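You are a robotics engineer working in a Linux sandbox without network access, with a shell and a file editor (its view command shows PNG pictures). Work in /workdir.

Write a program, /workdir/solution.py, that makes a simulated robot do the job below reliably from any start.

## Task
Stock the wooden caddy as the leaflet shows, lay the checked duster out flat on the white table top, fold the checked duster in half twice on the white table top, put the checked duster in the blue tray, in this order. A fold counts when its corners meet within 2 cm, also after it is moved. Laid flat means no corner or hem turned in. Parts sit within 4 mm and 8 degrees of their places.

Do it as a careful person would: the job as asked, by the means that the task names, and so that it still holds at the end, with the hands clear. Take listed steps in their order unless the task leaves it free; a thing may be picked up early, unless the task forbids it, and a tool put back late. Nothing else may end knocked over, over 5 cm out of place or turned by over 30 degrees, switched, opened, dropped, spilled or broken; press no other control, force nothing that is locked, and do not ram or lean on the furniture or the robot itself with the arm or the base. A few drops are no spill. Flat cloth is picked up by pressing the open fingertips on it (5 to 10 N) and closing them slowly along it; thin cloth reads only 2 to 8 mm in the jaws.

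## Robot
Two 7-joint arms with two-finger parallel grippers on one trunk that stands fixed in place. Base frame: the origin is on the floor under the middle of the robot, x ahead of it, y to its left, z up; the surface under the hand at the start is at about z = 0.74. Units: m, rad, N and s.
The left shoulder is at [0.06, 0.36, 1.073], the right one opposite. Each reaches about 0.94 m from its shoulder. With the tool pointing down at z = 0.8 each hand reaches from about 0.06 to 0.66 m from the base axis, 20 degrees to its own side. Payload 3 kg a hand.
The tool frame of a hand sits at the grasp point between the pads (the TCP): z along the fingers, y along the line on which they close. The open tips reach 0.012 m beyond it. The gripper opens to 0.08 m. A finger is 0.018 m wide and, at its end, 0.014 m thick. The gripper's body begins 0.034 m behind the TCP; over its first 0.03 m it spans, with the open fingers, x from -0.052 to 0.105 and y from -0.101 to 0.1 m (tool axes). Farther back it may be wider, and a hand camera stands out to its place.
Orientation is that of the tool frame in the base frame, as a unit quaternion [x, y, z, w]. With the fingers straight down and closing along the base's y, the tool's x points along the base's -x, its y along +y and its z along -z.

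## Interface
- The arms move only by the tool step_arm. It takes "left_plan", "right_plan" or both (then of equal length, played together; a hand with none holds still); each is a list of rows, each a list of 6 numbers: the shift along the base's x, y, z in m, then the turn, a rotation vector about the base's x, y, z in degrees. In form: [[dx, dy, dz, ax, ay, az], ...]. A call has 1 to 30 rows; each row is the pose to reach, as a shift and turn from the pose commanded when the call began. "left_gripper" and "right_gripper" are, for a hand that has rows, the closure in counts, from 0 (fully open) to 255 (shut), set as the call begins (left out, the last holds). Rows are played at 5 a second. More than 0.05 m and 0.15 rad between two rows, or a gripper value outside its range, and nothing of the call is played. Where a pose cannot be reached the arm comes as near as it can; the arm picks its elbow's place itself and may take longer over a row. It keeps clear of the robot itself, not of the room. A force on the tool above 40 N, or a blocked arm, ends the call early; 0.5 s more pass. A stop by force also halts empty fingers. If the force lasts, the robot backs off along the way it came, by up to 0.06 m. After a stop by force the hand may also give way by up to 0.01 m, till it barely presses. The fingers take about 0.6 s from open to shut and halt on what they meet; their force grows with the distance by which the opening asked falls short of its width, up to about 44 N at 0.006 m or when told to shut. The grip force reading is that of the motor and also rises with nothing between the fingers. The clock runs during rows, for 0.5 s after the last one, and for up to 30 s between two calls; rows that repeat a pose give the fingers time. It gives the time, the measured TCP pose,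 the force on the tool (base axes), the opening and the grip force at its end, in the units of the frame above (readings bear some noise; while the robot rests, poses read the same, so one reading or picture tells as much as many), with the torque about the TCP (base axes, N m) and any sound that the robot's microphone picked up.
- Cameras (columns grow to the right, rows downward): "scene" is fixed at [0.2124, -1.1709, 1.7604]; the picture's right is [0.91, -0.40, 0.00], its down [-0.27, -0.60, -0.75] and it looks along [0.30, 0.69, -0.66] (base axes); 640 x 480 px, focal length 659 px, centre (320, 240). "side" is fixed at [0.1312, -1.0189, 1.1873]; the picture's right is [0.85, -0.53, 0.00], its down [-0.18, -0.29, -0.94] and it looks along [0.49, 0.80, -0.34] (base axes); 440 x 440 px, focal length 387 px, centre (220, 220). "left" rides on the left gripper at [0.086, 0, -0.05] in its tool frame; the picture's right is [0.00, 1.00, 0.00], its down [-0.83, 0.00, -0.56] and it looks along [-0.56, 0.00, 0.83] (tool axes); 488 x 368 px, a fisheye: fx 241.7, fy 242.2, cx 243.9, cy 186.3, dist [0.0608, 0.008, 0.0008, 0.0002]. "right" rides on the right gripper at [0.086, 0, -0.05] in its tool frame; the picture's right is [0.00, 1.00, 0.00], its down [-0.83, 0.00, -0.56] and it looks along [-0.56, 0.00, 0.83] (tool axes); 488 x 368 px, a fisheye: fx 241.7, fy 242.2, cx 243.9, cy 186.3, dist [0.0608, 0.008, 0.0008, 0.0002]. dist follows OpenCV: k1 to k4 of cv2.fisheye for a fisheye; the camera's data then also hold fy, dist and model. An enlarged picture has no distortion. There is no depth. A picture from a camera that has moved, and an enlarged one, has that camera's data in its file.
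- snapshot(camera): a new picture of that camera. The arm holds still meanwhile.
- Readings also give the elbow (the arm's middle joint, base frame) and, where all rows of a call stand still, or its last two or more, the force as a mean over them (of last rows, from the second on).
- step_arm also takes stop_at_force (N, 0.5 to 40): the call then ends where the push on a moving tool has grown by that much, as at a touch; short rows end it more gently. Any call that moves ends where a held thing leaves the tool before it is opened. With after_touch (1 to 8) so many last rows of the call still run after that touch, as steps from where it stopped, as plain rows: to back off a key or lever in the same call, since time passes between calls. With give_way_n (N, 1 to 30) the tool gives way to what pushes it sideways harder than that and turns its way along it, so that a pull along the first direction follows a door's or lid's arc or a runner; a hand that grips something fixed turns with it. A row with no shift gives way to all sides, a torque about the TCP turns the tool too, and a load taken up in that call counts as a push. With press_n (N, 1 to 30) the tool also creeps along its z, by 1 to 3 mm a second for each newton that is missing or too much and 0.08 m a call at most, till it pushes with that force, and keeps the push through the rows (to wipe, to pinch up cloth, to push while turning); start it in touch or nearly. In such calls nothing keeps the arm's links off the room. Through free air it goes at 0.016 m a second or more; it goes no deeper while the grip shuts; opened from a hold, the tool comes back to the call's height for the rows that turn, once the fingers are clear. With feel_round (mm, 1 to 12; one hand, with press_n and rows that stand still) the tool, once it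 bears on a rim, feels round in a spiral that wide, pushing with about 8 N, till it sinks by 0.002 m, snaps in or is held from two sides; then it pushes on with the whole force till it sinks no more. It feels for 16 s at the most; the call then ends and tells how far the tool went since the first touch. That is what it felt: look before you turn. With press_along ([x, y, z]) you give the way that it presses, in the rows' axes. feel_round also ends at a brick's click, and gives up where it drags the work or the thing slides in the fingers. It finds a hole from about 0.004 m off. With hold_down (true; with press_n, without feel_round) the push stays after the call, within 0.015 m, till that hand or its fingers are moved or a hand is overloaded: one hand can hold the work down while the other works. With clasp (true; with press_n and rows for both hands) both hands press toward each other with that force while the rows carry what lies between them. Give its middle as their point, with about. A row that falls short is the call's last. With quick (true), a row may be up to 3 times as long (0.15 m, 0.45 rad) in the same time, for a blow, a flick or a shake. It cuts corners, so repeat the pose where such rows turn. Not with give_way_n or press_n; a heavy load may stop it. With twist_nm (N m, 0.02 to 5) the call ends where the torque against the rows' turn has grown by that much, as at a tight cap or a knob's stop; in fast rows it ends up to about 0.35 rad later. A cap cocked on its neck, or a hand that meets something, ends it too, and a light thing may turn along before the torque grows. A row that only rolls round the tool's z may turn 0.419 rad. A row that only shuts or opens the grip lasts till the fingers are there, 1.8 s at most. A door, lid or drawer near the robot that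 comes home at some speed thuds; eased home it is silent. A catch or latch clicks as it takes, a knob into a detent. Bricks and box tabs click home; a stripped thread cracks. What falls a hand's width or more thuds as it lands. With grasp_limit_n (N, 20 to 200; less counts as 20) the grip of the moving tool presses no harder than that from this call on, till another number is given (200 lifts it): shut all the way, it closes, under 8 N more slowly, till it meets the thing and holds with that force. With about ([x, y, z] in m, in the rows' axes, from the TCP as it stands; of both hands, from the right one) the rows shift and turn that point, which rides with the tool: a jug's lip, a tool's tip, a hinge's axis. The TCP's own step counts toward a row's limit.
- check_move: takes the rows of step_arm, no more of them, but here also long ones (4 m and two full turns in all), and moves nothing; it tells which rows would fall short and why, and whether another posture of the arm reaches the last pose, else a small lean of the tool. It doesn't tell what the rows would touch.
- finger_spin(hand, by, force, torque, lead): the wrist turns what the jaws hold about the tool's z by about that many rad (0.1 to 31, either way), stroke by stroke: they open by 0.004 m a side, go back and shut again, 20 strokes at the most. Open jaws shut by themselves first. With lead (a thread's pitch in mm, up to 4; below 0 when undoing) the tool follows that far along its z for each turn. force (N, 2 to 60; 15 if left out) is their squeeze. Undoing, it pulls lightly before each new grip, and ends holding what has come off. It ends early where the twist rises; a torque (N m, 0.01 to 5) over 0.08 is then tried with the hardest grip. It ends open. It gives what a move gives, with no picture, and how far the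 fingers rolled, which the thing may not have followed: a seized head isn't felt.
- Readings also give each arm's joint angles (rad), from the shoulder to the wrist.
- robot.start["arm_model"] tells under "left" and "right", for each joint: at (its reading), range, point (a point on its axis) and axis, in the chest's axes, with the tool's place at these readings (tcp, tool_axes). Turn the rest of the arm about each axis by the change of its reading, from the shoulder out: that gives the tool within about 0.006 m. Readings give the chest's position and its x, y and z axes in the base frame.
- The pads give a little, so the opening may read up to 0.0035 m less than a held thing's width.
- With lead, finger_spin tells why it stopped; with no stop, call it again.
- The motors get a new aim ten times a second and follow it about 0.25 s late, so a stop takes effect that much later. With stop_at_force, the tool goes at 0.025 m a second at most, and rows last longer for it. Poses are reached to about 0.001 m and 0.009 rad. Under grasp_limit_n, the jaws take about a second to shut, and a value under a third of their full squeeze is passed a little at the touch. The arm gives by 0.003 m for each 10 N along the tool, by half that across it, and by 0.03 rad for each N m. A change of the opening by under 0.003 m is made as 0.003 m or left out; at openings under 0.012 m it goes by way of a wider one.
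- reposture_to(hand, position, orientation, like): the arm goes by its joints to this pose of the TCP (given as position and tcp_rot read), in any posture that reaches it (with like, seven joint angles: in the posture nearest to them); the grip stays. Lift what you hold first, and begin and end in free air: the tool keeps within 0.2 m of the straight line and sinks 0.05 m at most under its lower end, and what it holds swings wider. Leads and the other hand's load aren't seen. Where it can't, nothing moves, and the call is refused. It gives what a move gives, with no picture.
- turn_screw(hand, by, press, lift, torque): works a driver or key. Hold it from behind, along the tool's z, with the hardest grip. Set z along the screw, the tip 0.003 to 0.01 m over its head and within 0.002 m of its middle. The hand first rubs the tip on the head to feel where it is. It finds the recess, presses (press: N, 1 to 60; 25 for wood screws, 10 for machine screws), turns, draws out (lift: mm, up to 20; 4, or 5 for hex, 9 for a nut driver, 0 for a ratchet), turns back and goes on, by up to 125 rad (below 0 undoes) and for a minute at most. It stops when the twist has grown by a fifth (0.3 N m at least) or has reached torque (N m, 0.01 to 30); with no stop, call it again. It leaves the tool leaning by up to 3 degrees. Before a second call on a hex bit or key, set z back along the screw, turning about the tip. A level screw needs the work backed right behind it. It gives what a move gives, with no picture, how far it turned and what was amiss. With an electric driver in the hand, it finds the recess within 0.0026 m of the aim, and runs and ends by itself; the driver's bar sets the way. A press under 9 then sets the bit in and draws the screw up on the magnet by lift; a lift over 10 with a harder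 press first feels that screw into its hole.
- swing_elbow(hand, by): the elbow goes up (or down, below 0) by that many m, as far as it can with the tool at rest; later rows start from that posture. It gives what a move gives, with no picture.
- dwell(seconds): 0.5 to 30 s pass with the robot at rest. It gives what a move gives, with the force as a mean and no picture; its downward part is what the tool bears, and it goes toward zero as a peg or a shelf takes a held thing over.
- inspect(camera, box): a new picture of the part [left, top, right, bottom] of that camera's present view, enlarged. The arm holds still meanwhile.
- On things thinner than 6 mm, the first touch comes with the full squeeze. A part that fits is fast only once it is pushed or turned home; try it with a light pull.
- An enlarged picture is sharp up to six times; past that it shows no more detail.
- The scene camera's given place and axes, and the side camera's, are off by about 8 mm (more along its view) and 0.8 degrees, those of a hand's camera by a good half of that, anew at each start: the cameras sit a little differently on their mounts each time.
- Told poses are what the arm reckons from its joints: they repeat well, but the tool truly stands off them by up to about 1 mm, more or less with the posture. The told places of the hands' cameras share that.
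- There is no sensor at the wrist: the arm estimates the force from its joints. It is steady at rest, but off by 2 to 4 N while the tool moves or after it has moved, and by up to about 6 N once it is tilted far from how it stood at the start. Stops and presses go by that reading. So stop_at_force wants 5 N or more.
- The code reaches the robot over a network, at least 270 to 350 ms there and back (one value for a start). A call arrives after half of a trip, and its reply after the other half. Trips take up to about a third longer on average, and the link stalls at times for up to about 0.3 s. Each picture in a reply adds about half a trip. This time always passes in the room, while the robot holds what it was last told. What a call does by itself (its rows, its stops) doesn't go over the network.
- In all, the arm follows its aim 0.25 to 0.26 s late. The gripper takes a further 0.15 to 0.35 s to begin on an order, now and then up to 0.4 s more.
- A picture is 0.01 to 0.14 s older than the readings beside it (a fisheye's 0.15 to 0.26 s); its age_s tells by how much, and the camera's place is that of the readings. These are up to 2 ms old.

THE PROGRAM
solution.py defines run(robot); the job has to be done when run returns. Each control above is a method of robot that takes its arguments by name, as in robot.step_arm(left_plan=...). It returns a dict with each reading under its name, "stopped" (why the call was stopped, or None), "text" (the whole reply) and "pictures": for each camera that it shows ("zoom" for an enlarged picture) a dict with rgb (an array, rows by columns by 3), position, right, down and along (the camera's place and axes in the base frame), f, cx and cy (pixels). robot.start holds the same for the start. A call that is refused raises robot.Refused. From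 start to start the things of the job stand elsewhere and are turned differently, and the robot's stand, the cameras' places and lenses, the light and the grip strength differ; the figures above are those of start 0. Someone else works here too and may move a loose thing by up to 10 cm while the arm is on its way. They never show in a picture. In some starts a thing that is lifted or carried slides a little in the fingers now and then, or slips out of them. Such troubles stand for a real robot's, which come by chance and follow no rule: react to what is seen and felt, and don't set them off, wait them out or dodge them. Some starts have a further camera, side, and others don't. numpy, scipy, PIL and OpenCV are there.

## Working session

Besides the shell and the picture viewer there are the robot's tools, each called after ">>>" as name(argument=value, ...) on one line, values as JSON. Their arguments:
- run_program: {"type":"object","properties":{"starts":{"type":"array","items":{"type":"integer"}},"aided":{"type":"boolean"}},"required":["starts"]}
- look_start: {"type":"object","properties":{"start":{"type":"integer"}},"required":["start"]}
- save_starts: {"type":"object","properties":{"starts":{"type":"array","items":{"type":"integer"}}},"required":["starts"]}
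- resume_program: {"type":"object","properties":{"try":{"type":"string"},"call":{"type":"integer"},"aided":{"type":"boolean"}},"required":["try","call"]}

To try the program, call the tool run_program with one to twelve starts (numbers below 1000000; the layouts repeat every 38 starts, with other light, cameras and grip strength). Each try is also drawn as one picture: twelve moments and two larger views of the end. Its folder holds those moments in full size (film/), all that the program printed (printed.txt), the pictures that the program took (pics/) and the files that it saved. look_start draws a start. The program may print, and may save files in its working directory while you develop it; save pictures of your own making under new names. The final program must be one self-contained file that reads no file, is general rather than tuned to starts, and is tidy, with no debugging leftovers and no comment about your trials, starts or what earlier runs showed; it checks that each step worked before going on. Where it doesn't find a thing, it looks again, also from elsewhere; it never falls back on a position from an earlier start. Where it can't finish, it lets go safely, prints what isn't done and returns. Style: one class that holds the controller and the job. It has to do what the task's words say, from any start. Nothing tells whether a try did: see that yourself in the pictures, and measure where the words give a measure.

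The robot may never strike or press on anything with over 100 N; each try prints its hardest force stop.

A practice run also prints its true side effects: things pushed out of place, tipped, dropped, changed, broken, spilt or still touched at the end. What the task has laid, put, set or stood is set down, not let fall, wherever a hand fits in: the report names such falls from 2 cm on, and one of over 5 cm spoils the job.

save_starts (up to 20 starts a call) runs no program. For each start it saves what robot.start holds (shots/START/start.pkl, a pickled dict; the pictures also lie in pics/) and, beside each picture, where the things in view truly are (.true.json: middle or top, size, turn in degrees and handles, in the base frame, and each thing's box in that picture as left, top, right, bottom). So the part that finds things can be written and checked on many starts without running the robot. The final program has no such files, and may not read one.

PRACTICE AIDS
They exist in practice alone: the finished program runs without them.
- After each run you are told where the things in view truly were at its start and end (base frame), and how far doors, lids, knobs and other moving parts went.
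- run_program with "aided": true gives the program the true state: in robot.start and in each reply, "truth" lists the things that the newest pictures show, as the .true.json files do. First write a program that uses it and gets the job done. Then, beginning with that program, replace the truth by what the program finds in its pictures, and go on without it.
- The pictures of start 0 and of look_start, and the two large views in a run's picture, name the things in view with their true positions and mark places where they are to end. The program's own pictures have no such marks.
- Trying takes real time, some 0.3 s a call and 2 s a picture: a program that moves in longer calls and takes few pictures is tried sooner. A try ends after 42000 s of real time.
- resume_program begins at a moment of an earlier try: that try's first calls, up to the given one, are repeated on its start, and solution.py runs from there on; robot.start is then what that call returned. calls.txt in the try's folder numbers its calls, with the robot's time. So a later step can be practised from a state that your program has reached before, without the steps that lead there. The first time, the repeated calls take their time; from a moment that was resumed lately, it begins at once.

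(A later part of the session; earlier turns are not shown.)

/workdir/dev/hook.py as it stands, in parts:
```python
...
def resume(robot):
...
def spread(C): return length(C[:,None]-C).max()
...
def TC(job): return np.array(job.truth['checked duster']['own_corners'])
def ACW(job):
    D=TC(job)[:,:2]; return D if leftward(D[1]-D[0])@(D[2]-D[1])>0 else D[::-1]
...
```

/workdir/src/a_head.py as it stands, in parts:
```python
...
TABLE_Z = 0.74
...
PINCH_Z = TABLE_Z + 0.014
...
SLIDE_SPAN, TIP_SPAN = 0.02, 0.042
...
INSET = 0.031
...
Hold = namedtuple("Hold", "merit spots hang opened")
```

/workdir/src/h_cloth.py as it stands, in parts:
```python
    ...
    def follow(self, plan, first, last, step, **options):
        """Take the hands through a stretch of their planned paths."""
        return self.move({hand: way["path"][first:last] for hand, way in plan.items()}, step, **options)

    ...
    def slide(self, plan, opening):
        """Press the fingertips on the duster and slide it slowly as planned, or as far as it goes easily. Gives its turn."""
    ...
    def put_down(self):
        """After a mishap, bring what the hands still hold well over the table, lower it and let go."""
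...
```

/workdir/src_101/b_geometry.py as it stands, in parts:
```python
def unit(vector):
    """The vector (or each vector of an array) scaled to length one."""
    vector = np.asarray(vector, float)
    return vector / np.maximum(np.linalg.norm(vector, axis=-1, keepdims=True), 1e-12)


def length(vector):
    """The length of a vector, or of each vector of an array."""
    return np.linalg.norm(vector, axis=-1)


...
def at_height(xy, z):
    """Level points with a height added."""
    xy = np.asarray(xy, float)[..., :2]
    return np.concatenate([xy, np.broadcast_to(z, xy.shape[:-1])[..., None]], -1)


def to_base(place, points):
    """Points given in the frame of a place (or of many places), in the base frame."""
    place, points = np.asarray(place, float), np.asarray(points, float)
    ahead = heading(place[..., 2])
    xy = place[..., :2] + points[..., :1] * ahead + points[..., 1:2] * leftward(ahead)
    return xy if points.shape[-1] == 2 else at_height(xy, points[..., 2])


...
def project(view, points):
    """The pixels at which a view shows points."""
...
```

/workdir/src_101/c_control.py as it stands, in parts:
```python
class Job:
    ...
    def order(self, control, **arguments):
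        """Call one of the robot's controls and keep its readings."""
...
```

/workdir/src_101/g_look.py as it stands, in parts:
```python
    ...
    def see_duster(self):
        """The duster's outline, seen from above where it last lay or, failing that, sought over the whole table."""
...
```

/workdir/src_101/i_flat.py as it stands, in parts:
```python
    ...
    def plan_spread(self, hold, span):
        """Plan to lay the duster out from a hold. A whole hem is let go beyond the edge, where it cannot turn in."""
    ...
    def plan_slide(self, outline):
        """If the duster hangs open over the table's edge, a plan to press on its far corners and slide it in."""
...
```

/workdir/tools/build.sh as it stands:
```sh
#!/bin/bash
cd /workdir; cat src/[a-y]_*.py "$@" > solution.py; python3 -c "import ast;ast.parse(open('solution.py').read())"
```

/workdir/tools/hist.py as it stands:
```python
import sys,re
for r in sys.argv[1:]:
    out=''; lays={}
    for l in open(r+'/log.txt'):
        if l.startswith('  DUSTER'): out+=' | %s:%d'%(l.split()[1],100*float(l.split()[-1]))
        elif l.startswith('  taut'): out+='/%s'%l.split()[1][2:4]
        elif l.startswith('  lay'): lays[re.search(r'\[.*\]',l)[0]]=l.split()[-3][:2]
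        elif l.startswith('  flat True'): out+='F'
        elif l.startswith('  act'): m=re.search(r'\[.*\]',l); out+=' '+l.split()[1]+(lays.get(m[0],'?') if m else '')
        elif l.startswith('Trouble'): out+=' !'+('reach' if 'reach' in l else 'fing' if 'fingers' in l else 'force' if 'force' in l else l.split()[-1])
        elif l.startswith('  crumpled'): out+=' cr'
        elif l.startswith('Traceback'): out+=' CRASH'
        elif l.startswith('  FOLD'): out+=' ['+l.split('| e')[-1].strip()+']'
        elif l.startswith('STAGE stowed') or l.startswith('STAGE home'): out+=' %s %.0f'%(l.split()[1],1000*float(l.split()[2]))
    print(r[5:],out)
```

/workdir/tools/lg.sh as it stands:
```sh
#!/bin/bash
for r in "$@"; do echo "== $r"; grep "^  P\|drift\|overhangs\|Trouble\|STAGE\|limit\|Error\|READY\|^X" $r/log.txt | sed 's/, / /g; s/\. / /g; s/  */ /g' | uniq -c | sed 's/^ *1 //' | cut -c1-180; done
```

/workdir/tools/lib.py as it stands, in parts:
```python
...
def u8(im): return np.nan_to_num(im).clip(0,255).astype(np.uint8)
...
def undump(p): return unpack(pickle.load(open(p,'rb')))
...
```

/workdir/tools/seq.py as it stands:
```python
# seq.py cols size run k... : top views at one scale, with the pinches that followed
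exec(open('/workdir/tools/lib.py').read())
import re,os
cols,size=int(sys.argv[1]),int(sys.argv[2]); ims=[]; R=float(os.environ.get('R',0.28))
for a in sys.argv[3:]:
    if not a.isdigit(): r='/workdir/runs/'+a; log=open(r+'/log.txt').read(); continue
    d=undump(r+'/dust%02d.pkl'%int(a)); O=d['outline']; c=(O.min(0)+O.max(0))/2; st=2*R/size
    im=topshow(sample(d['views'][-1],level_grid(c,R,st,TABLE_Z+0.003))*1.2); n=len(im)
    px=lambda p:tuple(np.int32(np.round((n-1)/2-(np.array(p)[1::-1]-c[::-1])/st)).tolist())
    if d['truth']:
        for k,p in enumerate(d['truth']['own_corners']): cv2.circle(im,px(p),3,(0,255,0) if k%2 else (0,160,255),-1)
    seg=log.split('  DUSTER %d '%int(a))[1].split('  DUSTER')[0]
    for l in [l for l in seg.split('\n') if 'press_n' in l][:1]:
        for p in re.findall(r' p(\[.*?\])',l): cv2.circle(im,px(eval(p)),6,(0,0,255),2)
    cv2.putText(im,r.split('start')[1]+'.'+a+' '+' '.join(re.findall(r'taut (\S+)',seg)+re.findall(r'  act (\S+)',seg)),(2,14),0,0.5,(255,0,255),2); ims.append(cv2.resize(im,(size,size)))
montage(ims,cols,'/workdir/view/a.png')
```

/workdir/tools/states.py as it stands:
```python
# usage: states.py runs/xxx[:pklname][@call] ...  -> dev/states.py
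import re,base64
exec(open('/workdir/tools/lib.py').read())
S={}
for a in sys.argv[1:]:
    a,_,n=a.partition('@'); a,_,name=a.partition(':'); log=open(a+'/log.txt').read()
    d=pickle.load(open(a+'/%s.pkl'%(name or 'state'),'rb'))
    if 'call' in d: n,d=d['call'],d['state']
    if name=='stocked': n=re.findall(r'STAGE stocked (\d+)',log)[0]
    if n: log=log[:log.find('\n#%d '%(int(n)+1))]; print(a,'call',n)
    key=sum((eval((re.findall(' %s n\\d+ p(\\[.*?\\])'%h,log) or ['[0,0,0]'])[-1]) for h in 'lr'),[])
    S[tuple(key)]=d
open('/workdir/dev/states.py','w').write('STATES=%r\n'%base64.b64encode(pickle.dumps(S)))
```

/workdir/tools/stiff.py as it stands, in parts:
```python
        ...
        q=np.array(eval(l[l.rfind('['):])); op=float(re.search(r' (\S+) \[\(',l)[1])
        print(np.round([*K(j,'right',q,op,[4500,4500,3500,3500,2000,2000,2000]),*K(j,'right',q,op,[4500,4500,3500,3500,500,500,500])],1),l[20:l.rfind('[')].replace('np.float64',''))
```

```bash
cd /workdir; grep "^X\|DUSTER\|act\|Trou\|lies" runs/105*/log.txt | sed 's/np.float64//g'; ls runs/105*/pics | grep png | tr '\n' ' '
```

```text
  DUSTER 1 [[0.779, -0.368], [0.522, -0.376], [0.497, 0.028], [0.753, 0.048]] adj [257. 405. 257. 417.] 0.756 0.9
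  lies [ -1. -25.  14. -22.   7.   6.] [ 1.03  0.83 -0.24 -0.96]
  act W3.0 [ 0.4413 -0.1745 -3.0808]
#8 1014.6/18 step  l n9 p[0.5323, 0.0021, 0.7544] f[0.4, 0.0, 1.4] w0.0421  stop_at_force stopped in row 7 (left hand): the force on the tool changed by as much as was asked; the commanded pose now lies on the row's line, as far along as the tool got
#9 1017.3/24 step  r n9 p[0.5531, -0.347, 0.7538] f[1.6, -0.4, 0.0] w0.0323  stop_at_force stopped in row 9 (right hand): the force on the tool changed by as much as was asked; the commanded pose now lies on the row's line, as far along as the tool got
X 2 [ 86. 109.] [[270, 1], [68, 86], [71, 83], [265, 1]]
X 3 [142. 233.] [[217, 1], [126, 209], [126, 206], [213, 1]]
X 4 [220. 295.] [[210, 16], [205, 270], [204, 268], [200, 15]]
X 5 [310. 296.] [[276, 19], [295, 269], [295, 268], [266, 20]]
#19 1033.4/61 step  l n13 p[0.7539, 0.0259, 1.0363] f[1.5, -3.2, 0.2] w0.0022 r n13 p[0.7761, -0.3357, 1.0342] f[0.0, 2.7, 0.5] w0.0022  stop_at_force stopped in row 3 (right hand): the force on the tool changed by as much as was asked; the commanded pose now lies on the row's line, as far along as the tool got
X 6 [186. 200.] [[292, 1], [172, 173], [170, 173], [291, 1]]
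X 7 [115. 124.] [[292, 1], [102, 97], [99, 97], [290, 1]]
X 8 [45. 65.] [[263, 1], [31, 37], [29, 38], [263, 1]]
X -3 [-9. 54.] [[213, 1], [-23, 26], [-25, 27], [213, 1]]
X -2 [-15.  26.] [[213, 1], [-28, -2], [-31, -1], [213, 1]]
X -1 [-15.  26.] [[213, 1], [-28, -2], [-31, -1], [213, 1]]
X 0 [ 86. 101.] [[213, 1], [73, 74], [70, 74], [213, 1]]
X 1 [86. 22.] [[213, 1], [65, 6], [65, 16], [213, 1]]
X 2 [ 86. 109.] [[213, 1], [72, 82], [64, 88], [213, 1]]
X 3 [142. 232.] [[213, 1], [128, 207], [120, 211], [209, 1]]
X 4 [221. 294.] [[217, 16], [207, 266], [200, 272], [208, 15]]
X 5 [310. 296.] [[308, 16], [296, 267], [289, 273], [303, 18]]
X 6 [186. 200.] [[286, 1], [173, 173], [165, 179], [283, 1]]
X 7 [115. 125.] [[286, 1], [102, 97], [94, 104], [283, 1]]
X 8 [45. 64.] [[262, 1], [33, 37], [24, 43], [263, 1]]
X 9 [-10.  54.] [[211, 1], [-24, 27], [-32, 33], [211, 1]]
X 10 [-14.  26.] [[211, 1], [-28, -2], [-36, 4], [211, 1]]
  DUSTER 2 [[0.68, -0.369], [0.462, -0.378], [0.436, 0.023], [0.652, 0.045]] adj [227. 402. 226. 415.] 0.753 0.76
  act sl
#46 1101.8/199 step  l n9 p[0.6158, -0.003, 0.7543] f[1.3, 0.7, 2.3] w0.0202  stop_at_force stopped in row 9 (left hand): the force on the tool changed by as much as was asked; the commanded pose now lies on the row's line, as far along as the tool got
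#47 1104.5/204 step  r n9 p[0.6368, -0.3278, 0.7536] f[1.2, -0.3, -0.9] w0.0202  stop_at_force stopped in row 9 (right hand): the force on the tool changed by as much as was asked; the commanded pose now lies on the row's line, as far along as the tool got
X it would not lie flat
  DUSTER 3 [[0.777, -0.365], [0.518, -0.378], [0.494, 0.032], [0.75, 0.052]] adj [259. 411. 257. 418.] 0.756 0.91
  lies [  0. -22.  15. -20.   5.   5.] [ 1.05  0.87 -0.04 -0.97]
  act W3.1 [ 0.4413 -0.1745 -3.0808]
#59 1136.0/241 step  l n9 p[0.5301, 0.0058, 0.7545] f[0.0, 1.8, 0.5] w0.0421  stop_at_force stopped in row 8 (left hand): the force on the tool changed by as much as was asked; the commanded pose now lies on the row's line, as far along as the tool got
#60 1138.5/246 step  r n9 p[0.5497, -0.3477, 0.7536] f[0.0, 0.7, 1.5] w0.0423  stop_at_force stopped in row 8 (right hand): the force on the tool changed by as much as was asked; the commanded pose now lies on the row's line, as far along as the tool got
#65 1150.3/275 step  l n13 p[0.794, 0.0301, 1.0656] f[0.6, -2.1, -0.5] w0.0022 r n13 p[0.8169, -0.3333, 1.0617] f[1.1, 3.0, -0.7] w0.0022  stop_at_force stopped in row 4 (left hand): the force on the tool changed by as much as was asked; the commanded pose now lies on the row's line, as far along as the tool got
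  DUSTER 4 [[0.679, -0.367], [0.462, -0.374], [0.435, 0.029], [0.652, 0.047]] adj [226. 404. 227. 415.] 0.753 0.74
  act sl
#78 1180.7/319 step  l n9 p[0.6156, -0.0016, 0.7543] f[1.2, 0.8, 2.7] w0.0202  stop_at_force stopped in row 9 (left hand): the force on the tool changed by as much as was asked; the commanded pose now lies on the row's line, as far along as the tool got
#79 1183.4/324 step  r n9 p[0.6349, -0.3262, 0.7535] f[0.9, 0.7, -0.7] w0.0202  stop_at_force stopped in row 9 (right hand): the force on the tool changed by as much as was asked; the commanded pose now lies on the row's line, as far along as the tool got
X it would not lie flat
  DUSTER 5 [[0.778, -0.363], [0.519, -0.374], [0.495, 0.035], [0.751, 0.053]] adj [259. 410. 257. 417.] 0.756 0.9
  lies [ -1. -22.  15. -20.   6.   4.] [ 1.06  0.87 -0.03 -0.97]
  act W3.1 [ 0.4413 -0.1745 -3.0808]
#91 1215.3/363 step  l n9 p[0.5307, 0.0085, 0.7543] f[0.3, 0.3, 1.3] w0.0421  stop_at_force stopped in row 8 (left hand): the force on the tool changed by as much as was asked; the commanded pose now lies on the row's line, as far along as the tool got
#92 1217.8/367 step  r n9 p[0.5512, -0.3444, 0.7539] f[-0.5, 0.2, 0.7] w0.0423  stop_at_force stopped in row 8 (right hand): the force on the tool changed by as much as was asked; the commanded pose now lies on the row's line, as far along as the tool got
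#97 1232.7/404 step  l n13 p[0.7949, 0.0304, 1.0672] f[0.8, -2.5, -1.4] w0.0027 r n13 p[0.8168, -0.334, 1.061] f[2.2, 2.4, -1.5] w0.0022  stop_at_force stopped in row 4 (left hand): the force on the tool changed by as much as was asked; the commanded pose now lies on the row's line, as far along as the tool got
  DUSTER 6 [[0.677, -0.37], [0.46, -0.371], [0.436, 0.031], [0.654, 0.045]] adj [226. 403. 227. 416.] 0.754 0.76
  act sl
#110 1263.2/449 step  l n9 p[0.619, -0.0028, 0.7541] f[1.0, 1.0, 1.2] w0.0106  stop_at_force stopped in row 9 (left hand): the force on the tool changed by as much as was asked; the commanded pose now lies on the row's line, as far along as the tool got
#111 1265.9/454 step  r n9 p[0.6345, -0.329, 0.7536] f[1.1, -0.2, 0.6] w0.0202  stop_at_force stopped in row 9 (right hand): the force on the tool changed by as much as was asked; the commanded pose now lies on the row's line, as far along as the tool got
X it would not lie flat
  DUSTER 7 [[0.778, -0.362], [0.519, -0.373], [0.494, 0.035], [0.75, 0.053]] adj [259. 409. 257. 416.] 0.756 0.9
497_zoom.png 498_side.png 500_right.png 501_zoom.png 515_scene.png 516_zoom.png 517_side.png 518_zoom.png 522_zoom.png 523_zoom.png 525_zoom.png 526_zoom.png 536_zoom.png 537_zoom.png 539_zoom.png 540_zoom.png 542_zoom.png 543_zoom.png 552_right.png 553_zoom.png 565_right.png 566_zoom.png 585_right.png 586_zoom.png 598_right.png 599_zoom.png 618_right.png 619_zoom.png 632_right.png 633_zoom.png 
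```

```bash
cd /workdir && cat > dev/p4.py <<'E'
def run(robot):
    job=resume(robot); follow=job.follow; old=job.lay_track
    def new(hold,end,hang,kind,heights):
        rows=old(hold,end,hang,kind,heights); rows[4]=[*to_base(end,[-hang+0.06,0,end[2]]),PINCH_Z+hang-0.035]; return rows
    for step,track in ((0.048,old),(0.048,new),(0.09,old),(0.09,new),(0.02,new)):
        job.lay_track=track
        def fast(plan,first,last,st,**o):
            if first==6: follow(plan,6,8,step,**({'quick':True} if step>0.05 else {})); first=8
            return follow(plan,first,last,st,**o)
        job.follow=fast
        job.order('snapshot',camera='scene'); C=ACW(job); k=np.argmin((C+np.roll(C,-1,0))[:,0])
        spots=C+INSET*sum(unit(np.roll(C,w,0)-C) for w in(1,-1)); hold=Hold(3,spots[[k,k-3]],0.265,True)
        try:
            job.spread(hold,*job.plan_spread(hold,TIP_SPAN)[1:],TIP_SPAN); o=job.see_duster(); job.slide(job.plan_slide(o),SLIDE_SPAN)
            job.order('snapshot',camera='scene'); D=TC(job); print('X',step,track.__name__,np.round(length(D-np.roll(D,-1,0))*1000))
        except Exception as e: print('X',e); job.put_down()
E
tools/build.sh dev/hook.py dev/states.py dev/p4.py
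```

```text
(no output)
```

>>> resume_program(try="101_start193", call=440, aided=true)

```text
start 193: the program ran to its end; ended at 1363 s after 158 calls; force stops 0; side effects: none; picture: runs/106_start193/film.png
truly, at the start (base frame, m): wooden caddy middle [0.77, 0.295, 0.78], turned -77.0 degrees; white sleeving spool middle [0.597, 0.316, 0.762], turned 39.0 degrees; red sleeving spool middle [0.595, 0.246, 0.762], turned -169.0 degrees; yellow sleeving spool middle [0.52, 0.25, 0.762], turned -145.0 degrees; green sleeving spool middle [0.514, 0.089, 0.762], turned 141.0 degrees; blue terminal pot middle [0.473, 0.459, 0.764], turned -149.0 degrees; red terminal pot middle [0.566, 0.536, 0.764], turned -137.0 degrees; yellow terminal pot middle [0.776, 0.52, 0.764], turned -85.0 degrees; amber tape roll middle [0.511, 0.367, 0.749], turned 25.0 degrees; amber tape roll middle [0.706, 0.097, 0.749], turned -170.0 degrees; amber tape roll middle [0.599, 0.428, 0.749], turned -87.0 degrees; checked duster middle [0.78, -0.117, 0.768], its own corners [[0.665, -0.076, 0.752], [0.767, -0.114, 0.741], [0.893, -0.146, 0.741], [0.738, -0.144, 0.782]], 15% lying open; white table top top [0.8, -0.071, 0.74], turned -86.0 degrees; tray top [0.686, -0.467, 0.744], turned -56.0 degrees; blue tray middle [0.686, -0.467, 0.757], turned -56.0 degrees
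truly, at the end (base frame, m): wooden caddy middle [0.773, 0.292, 0.78], turned -78.0 degrees; white sleeving spool middle [0.789, 0.389, 0.78], turned 47.0 degrees; red sleeving spool middle [0.802, 0.329, 0.78], turned -159.0 degrees; yellow sleeving spool middle [0.815, 0.269, 0.78], turned -76.0 degrees; green sleeving spool middle [0.827, 0.21, 0.78], turned 160.0 degrees; blue terminal pot middle [0.726, 0.376, 0.77], turned 111.0 degrees; red terminal pot middle [0.737, 0.322, 0.77], turned 112.0 degrees; yellow terminal pot middle [0.75, 0.268, 0.77], turned -126.0 degrees; amber tape roll middle [0.762, 0.198, 0.786], turned 35.0 degrees; amber tape roll middle [0.761, 0.198, 0.767], turned -160.0 degrees; amber tape roll middle [0.762, 0.198, 0.805], turned -107.0 degrees; checked duster middle [0.643, -0.164, 0.741], its own corners [[0.813, -0.362, 0.741], [0.498, -0.377, 0.741], [0.472, 0.031, 0.745], [0.788, 0.054, 0.741]], 100% lying open; white table top top [0.8, -0.071, 0.74], turned -86.0 degrees; tray top [0.685, -0.619, 0.744], turned -86.0 degrees; blue tray middle [0.685, -0.619, 0.757], turned -86.0 degrees; caddy leaflet middle [0.979, 0.343, 0.873], turned -85.0 degrees
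```

```bash
cd /workdir; grep "^X\|Trou\|^  lay" runs/106*/log.txt | sed 's/np.float64//g'
```

```text
  lay 0.55 left right [ 0.4413 -0.1745 -3.0808] out inf 0.1
X 0.048 lay_track [259. 408. 258. 418.]
  lay 0.55 left right [ 0.4413 -0.1745 -3.0808] out inf 0.1
X 0.048 new [316. 409. 316. 417.]
  lay 0.55 left right [ 0.4413 -0.1745 -3.0808] out inf 0.1
X 0.09 lay_track [258. 408. 256. 416.]
  lay 0.55 left right [ 0.4413 -0.1745 -3.0808] out inf 0.1
X 0.09 new [316. 409. 317. 417.]
  lay 0.55 left right [ 0.4413 -0.1745 -3.0808] out inf 0.1
X 0.02 new [315. 409. 317. 417.]
```

```bash
cd /workdir/tools && python3 seq.py 5 300 101_start210 2 3 4 5 6 101_start190 16 17 18 19 20 101_start196 9 10 11 12 13; python3 hist.py ../runs/101_start196 ../runs/101_start199; ./lg.sh ../runs/101_start190 | tail -22;  grep "excess" ../runs/101_start190/log.txt ../runs/101_start196/log.txt
```

```text
ns/101_start196  !one | 1:19 tr | 2:35 H1.1in/42 | 3:49 H1.5in/20 | 4:69 W2.0ou/24 | 5:53 sl !stopped | 6:59 sl | 7:74 W2.8ou/24 | 8:83 sl | 9:100 W3.4ou/35 | 10:81 sl !stopped | 11:81 sl !stopped | 12:80 sl | 13:100F | 14:100 !stopped | 15:100 !stopped | 16:100 !force | 17:96 W3.1ou/35 | 18:76 sl | 19:99F | 20:99 !stopped | 21:98 !stopped | 22:99 | 23:93 !belong | 24:93 sl | 25:92 W3.0ou/35 | 26:76 sl !stopped | 27:77 sl !stopped | 28:77 sl !stopped | 29:77 sl !stopped | 30:77 sl !stopped | 31:77 sl !stopped | 32:77 sl !stopped | 33:77 sl !stopped | 34:77 sl !stopped | 35:77 sl | 36:99F | 37:99 | 38:96 !belong | 39:96 H2.9in/30 | 40:82 W2.5ou/32 | 41:81 sl !stopped | 42:81 sl | 43:100
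ns/101_start199  !seat | 1:16 tr | 2:24 H0.8in/26 | 3:41 H1.2in/32 | 4:90 W3.0ou/35 | 5:82 sl | 6:100F | 7:100 | 8:99 !stopped | 9:99 !stopped | 10:99 !stopped | 11:99 !stopped | 12:99 | 13:100 !stopped !edge | 14:99 sl | 15:100F | 16:100 | 17:99 | 18:51 | 19:50 | 20:51 !missed | 21:51 | 22:51 | 23:27 !askew | 24:27 tr | 25:21 tr | 26:22 tr | 27:33 H0.6in/31 | 28:69 W2.8ou/24 | 29:86 sl | 30:99 W3.5ou/35 | 31:82 sl | 32:99 W3.6ou/35 | 33:83
== ../runs/101_start190
STAGE stocked 189
STAGE flat
 overhangs [-347.6493 -28.2409]
 overhangs [7.8292 8.9434]
 overhangs [9.5663 9.8315]
 P start [[-7 156 0] [-7 -161 1] [407 152 1] [395 -147 16]] l [ 8 137 56.] w79.5 r [ 8 -142 55.] w80.0 draw 23
 P shut [[5 143 34] [8 -158 26] [400 156 1] [393 -145 16]] l [ 8 137 4.] w2.0 r [ 10 -141 7.] w2.0 draw 23
 drift [-5.0826 1.5196] -0.013 1.5252161
 P apex [[170 142 227] [172 -160 217] [378 155 1] [365 -148 16]] l [170 136 197.] w2.0 r [ 171 -143 197.] w2.0 draw 23
 P over [[361 143 41] [358 -159 29] [386 155 1] [373 -151 10]] l [361 137 10.] w2.0 r [ 358 -142 10.] w2.0 draw 23
 overhangs [-389.9344 -179.9959]
 overhangs [9.8718 9.001 ]
 P start [[-4 3 3] [-9 0 0] [307 3 16] [299 -6 10]] l [ 8 -15 56.] w79.8 r [ 8 -186 56.] w80.0 draw 6
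 P shut [[9 4 19] [9 2 17] [307 3 15] [300 -6 10]] l [ 9 -15 4.] w2.5 r [ 9 -186 5.] w3.0 draw 6
 drift [ 4.2326 -3.5508] -0.029 1.6387974
 P apex [[140 6 164] [139 4 163] [306 0 15] [298 -9 10]] l [140 -14 150.] w2.5 r [ 139 -185 149.] w2.5 draw 6
 P over [[295 4 25] [294 3 22] [313 0 14] [306 -8 9]] l [294 -16 12.] w2.7 r [ 288 -186 12.] w3.0 draw 6
 overhangs [-315.1123 -315.8108]
 overhangs [ 9.3063 10.078 ]
READY
Trouble with the duster: its corners are not where they belong
../runs/101_start190/log.txt:  excess [2.9086 5.0125 6.6104 5.4137]
../runs/101_start190/log.txt:  excess [3.8729 4.6253 5.3934 4.8713]
../runs/101_start190/log.txt:  excess [4.1476 5.0638 5.495  5.2643]
../runs/101_start190/log.txt:  excess [7.6564 3.9114 7.2993 2.9762]
../runs/101_start190/log.txt:  excess [9.2482 3.4958 6.6977 1.4476]
../runs/101_start190/log.txt:  excess [5.7678 3.5568 2.3861 5.8084]
../runs/101_start190/log.txt:  excess [5.3925 2.8476 2.6096 5.4217]
../runs/101_start190/log.txt:  excess [2.3907 3.4786 3.2027 2.9937]
../runs/101_start190/log.txt:  excess [ 2.293  22.64    3.987   3.3095]
../runs/101_start196/log.txt:  excess [3.179  4.8122 9.411  4.9187]
../runs/101_start196/log.txt:  excess [ 3.7551  4.429  10.9354  6.2918]
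../runs/101_start196/log.txt:  excess [ 3.7993  4.9059 10.8307  6.4866]
../runs/101_start196/log.txt:  excess [3.318  2.8862 8.1604 3.1318]
../runs/101_start196/log.txt:  excess [5.1144 3.7307 7.895  3.6706]
../runs/101_start196/log.txt:  excess [5.5082 4.0068 4.9285 3.9934]
../runs/101_start196/log.txt:  excess [ 11.5815 -36.4481   6.3272  12.2337]
../runs/101_start196/log.txt:  excess [3.5908 3.0155 6.6329 3.2406]
../runs/101_start196/log.txt:  excess [-33.7698  10.1152  20.0324  -0.8455]
```

View /workdir/view/a.png

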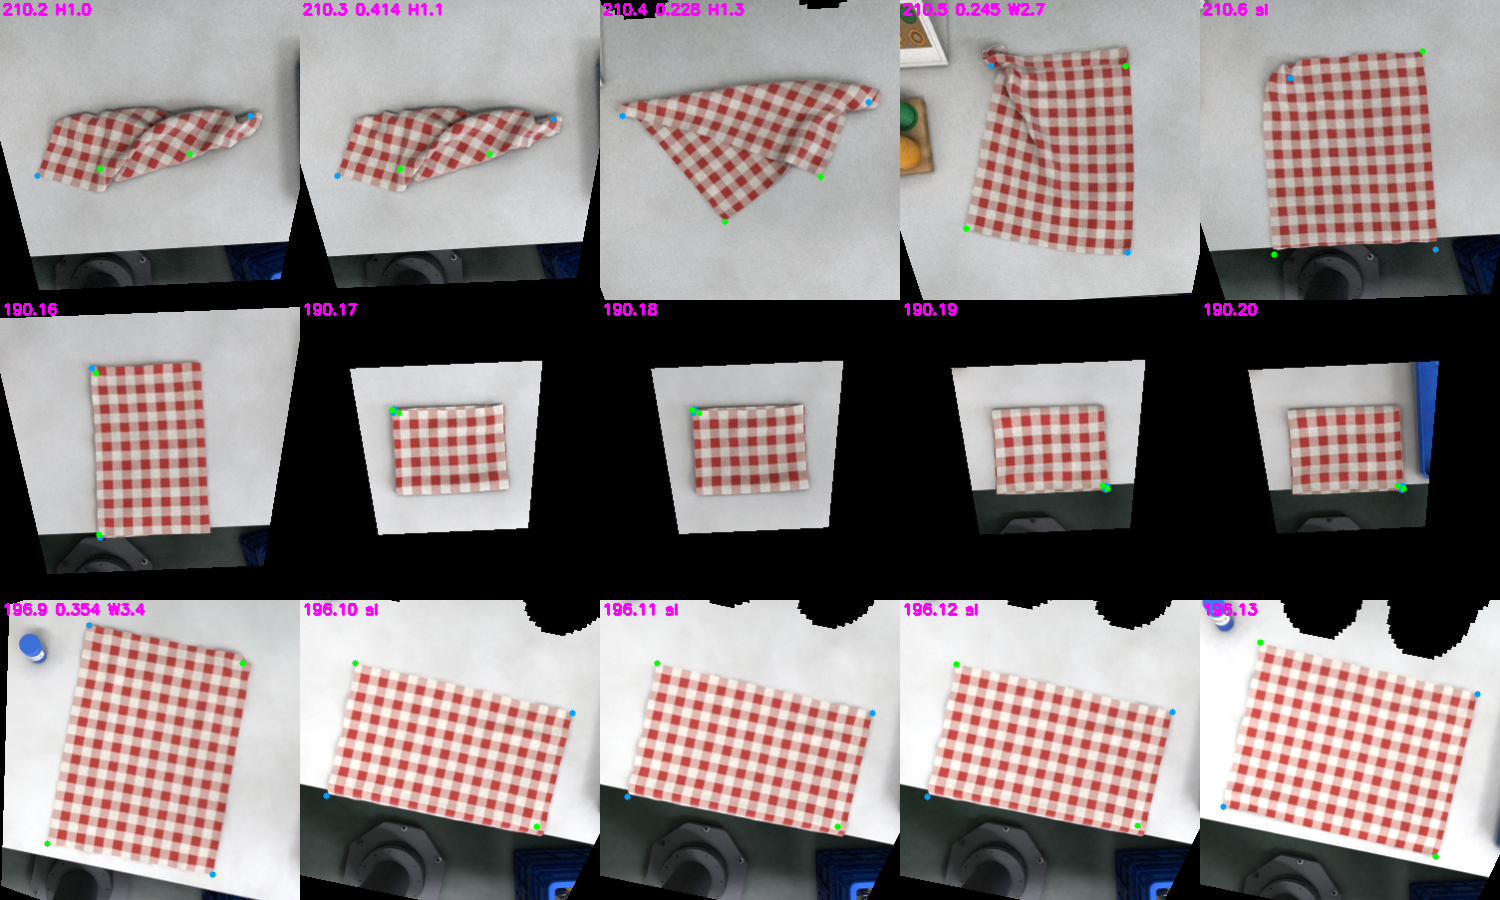

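```bash
cd /workdir/tools && cat zs.py; sed -n '/^def hull_line/,/^def hem_marks/p' ../src/b_geometry.py; cat > ol.py <<'E'
# ol.py cols run k...: zoom views with outlines
exec(open('/workdir/tools/lib.py').read())
ims=[]
for a in sys.argv[2:]:
    if not a.isdigit(): r='/workdir/runs/'+a; continue
    d=undump(r+'/dust%02d.pkl'%int(a)); v=d['views'][-1]; im=u8(v['image']*1.1).copy()
    cv2.polylines(im,[np.int32(project(v,at_height(d['outline'],TABLE_Z+0.002)))],True,(0,255,0),2)
    s=500/max(im.shape[:2]); ims.append(cv2.resize(im[::-1,::-1],None,fx=s,fy=s,interpolation=cv2.INTER_AREA))
montage(ims,int(sys.argv[1]),'/workdir/view/a.png')
E
python3 ol.py 3 101_start190 19 20 101_start196 22 23 37 38
```

```text
# zs.py size cols [skip]: all zoom pictures of the last run
exec(open('/workdir/tools/lib.py').read())
import os
r=os.environ.get('R') or sorted(glob.glob('/workdir/runs/*'))[-1]; s=int(sys.argv[1])
F=sorted(glob.glob(r+'/pics/*zoom*.png'),key=lambda f:int(f.split('/')[-1].split('_')[0]))[int(sys.argv[3]) if len(sys.argv)>3 else 0::int(sys.argv[4]) if len(sys.argv)>4 else 1]
montage([cv2.resize(L(f),(s,s),interpolation=cv2.INTER_AREA) for f in F],int(sys.argv[2]),'/workdir/view/a.png')
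def hull_line(outline):
    """The outline with its bays bridged."""
    hull = outline[cv2.convexHull(np.float32(outline), returnPoints=False)[:, 0]]
    return np.vstack([np.linspace(start, end, 1 + int(length(end - start) / 0.002), endpoint=False)
                      for start, end in zip(hull, np.roll(hull, -1, 0))])


def line_through(points):
    """The middle of points and the way, from the first toward the last, of the line that fits them best."""
    way = np.linalg.svd(points - points.mean(0), full_matrices=False)[2][0]
    return points.mean(0), way * np.sign(way @ (points[-1] - points[0]))


def crossing(first, second):
    """Where two level lines, each a point and a way, meet."""
    return first[0] + first[1] * np.linalg.lstsq(np.c_[first[1], -second[1]], second[0] - first[0], rcond=None)[0][0]


def tips_of(outline):
    """The tips of an outline, as rows of x, y, the yaw that each points to and its angle.

    A tip with square sides is taken to be where they meet, for a cream check there is not in the outline.
    """
    ahead, behind = (unit(np.roll(outline, -reach, 0) - outline) for reach in (25, -25))
    angles, tips = (bearing(behind) - bearing(ahead)) % (2 * np.pi), []
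    for k in np.flatnonzero((angles == ndimage.minimum_filter1d(angles, 51, mode="wrap")) & (angles < 2.35)):
        sides = [line_through(outline[(k + way * np.arange(9, 42)) % len(outline)]) for way in (1, -1)]
        corner, cosine = crossing(*sides), sides[0][1] @ sides[1][1]
        if abs(cosine) < 0.4 and length(corner - outline[k]) < 0.02:
            tips.append([*corner, bearing(-sides[0][1] - sides[1][1]), np.arccos(cosine)])
        else:
            tips.append([*outline[k], bearing(-ahead[k] - behind[k]), angles[k]])
    return np.reshape(tips, (-1, 4))


def hem_marks(view, outline):
```

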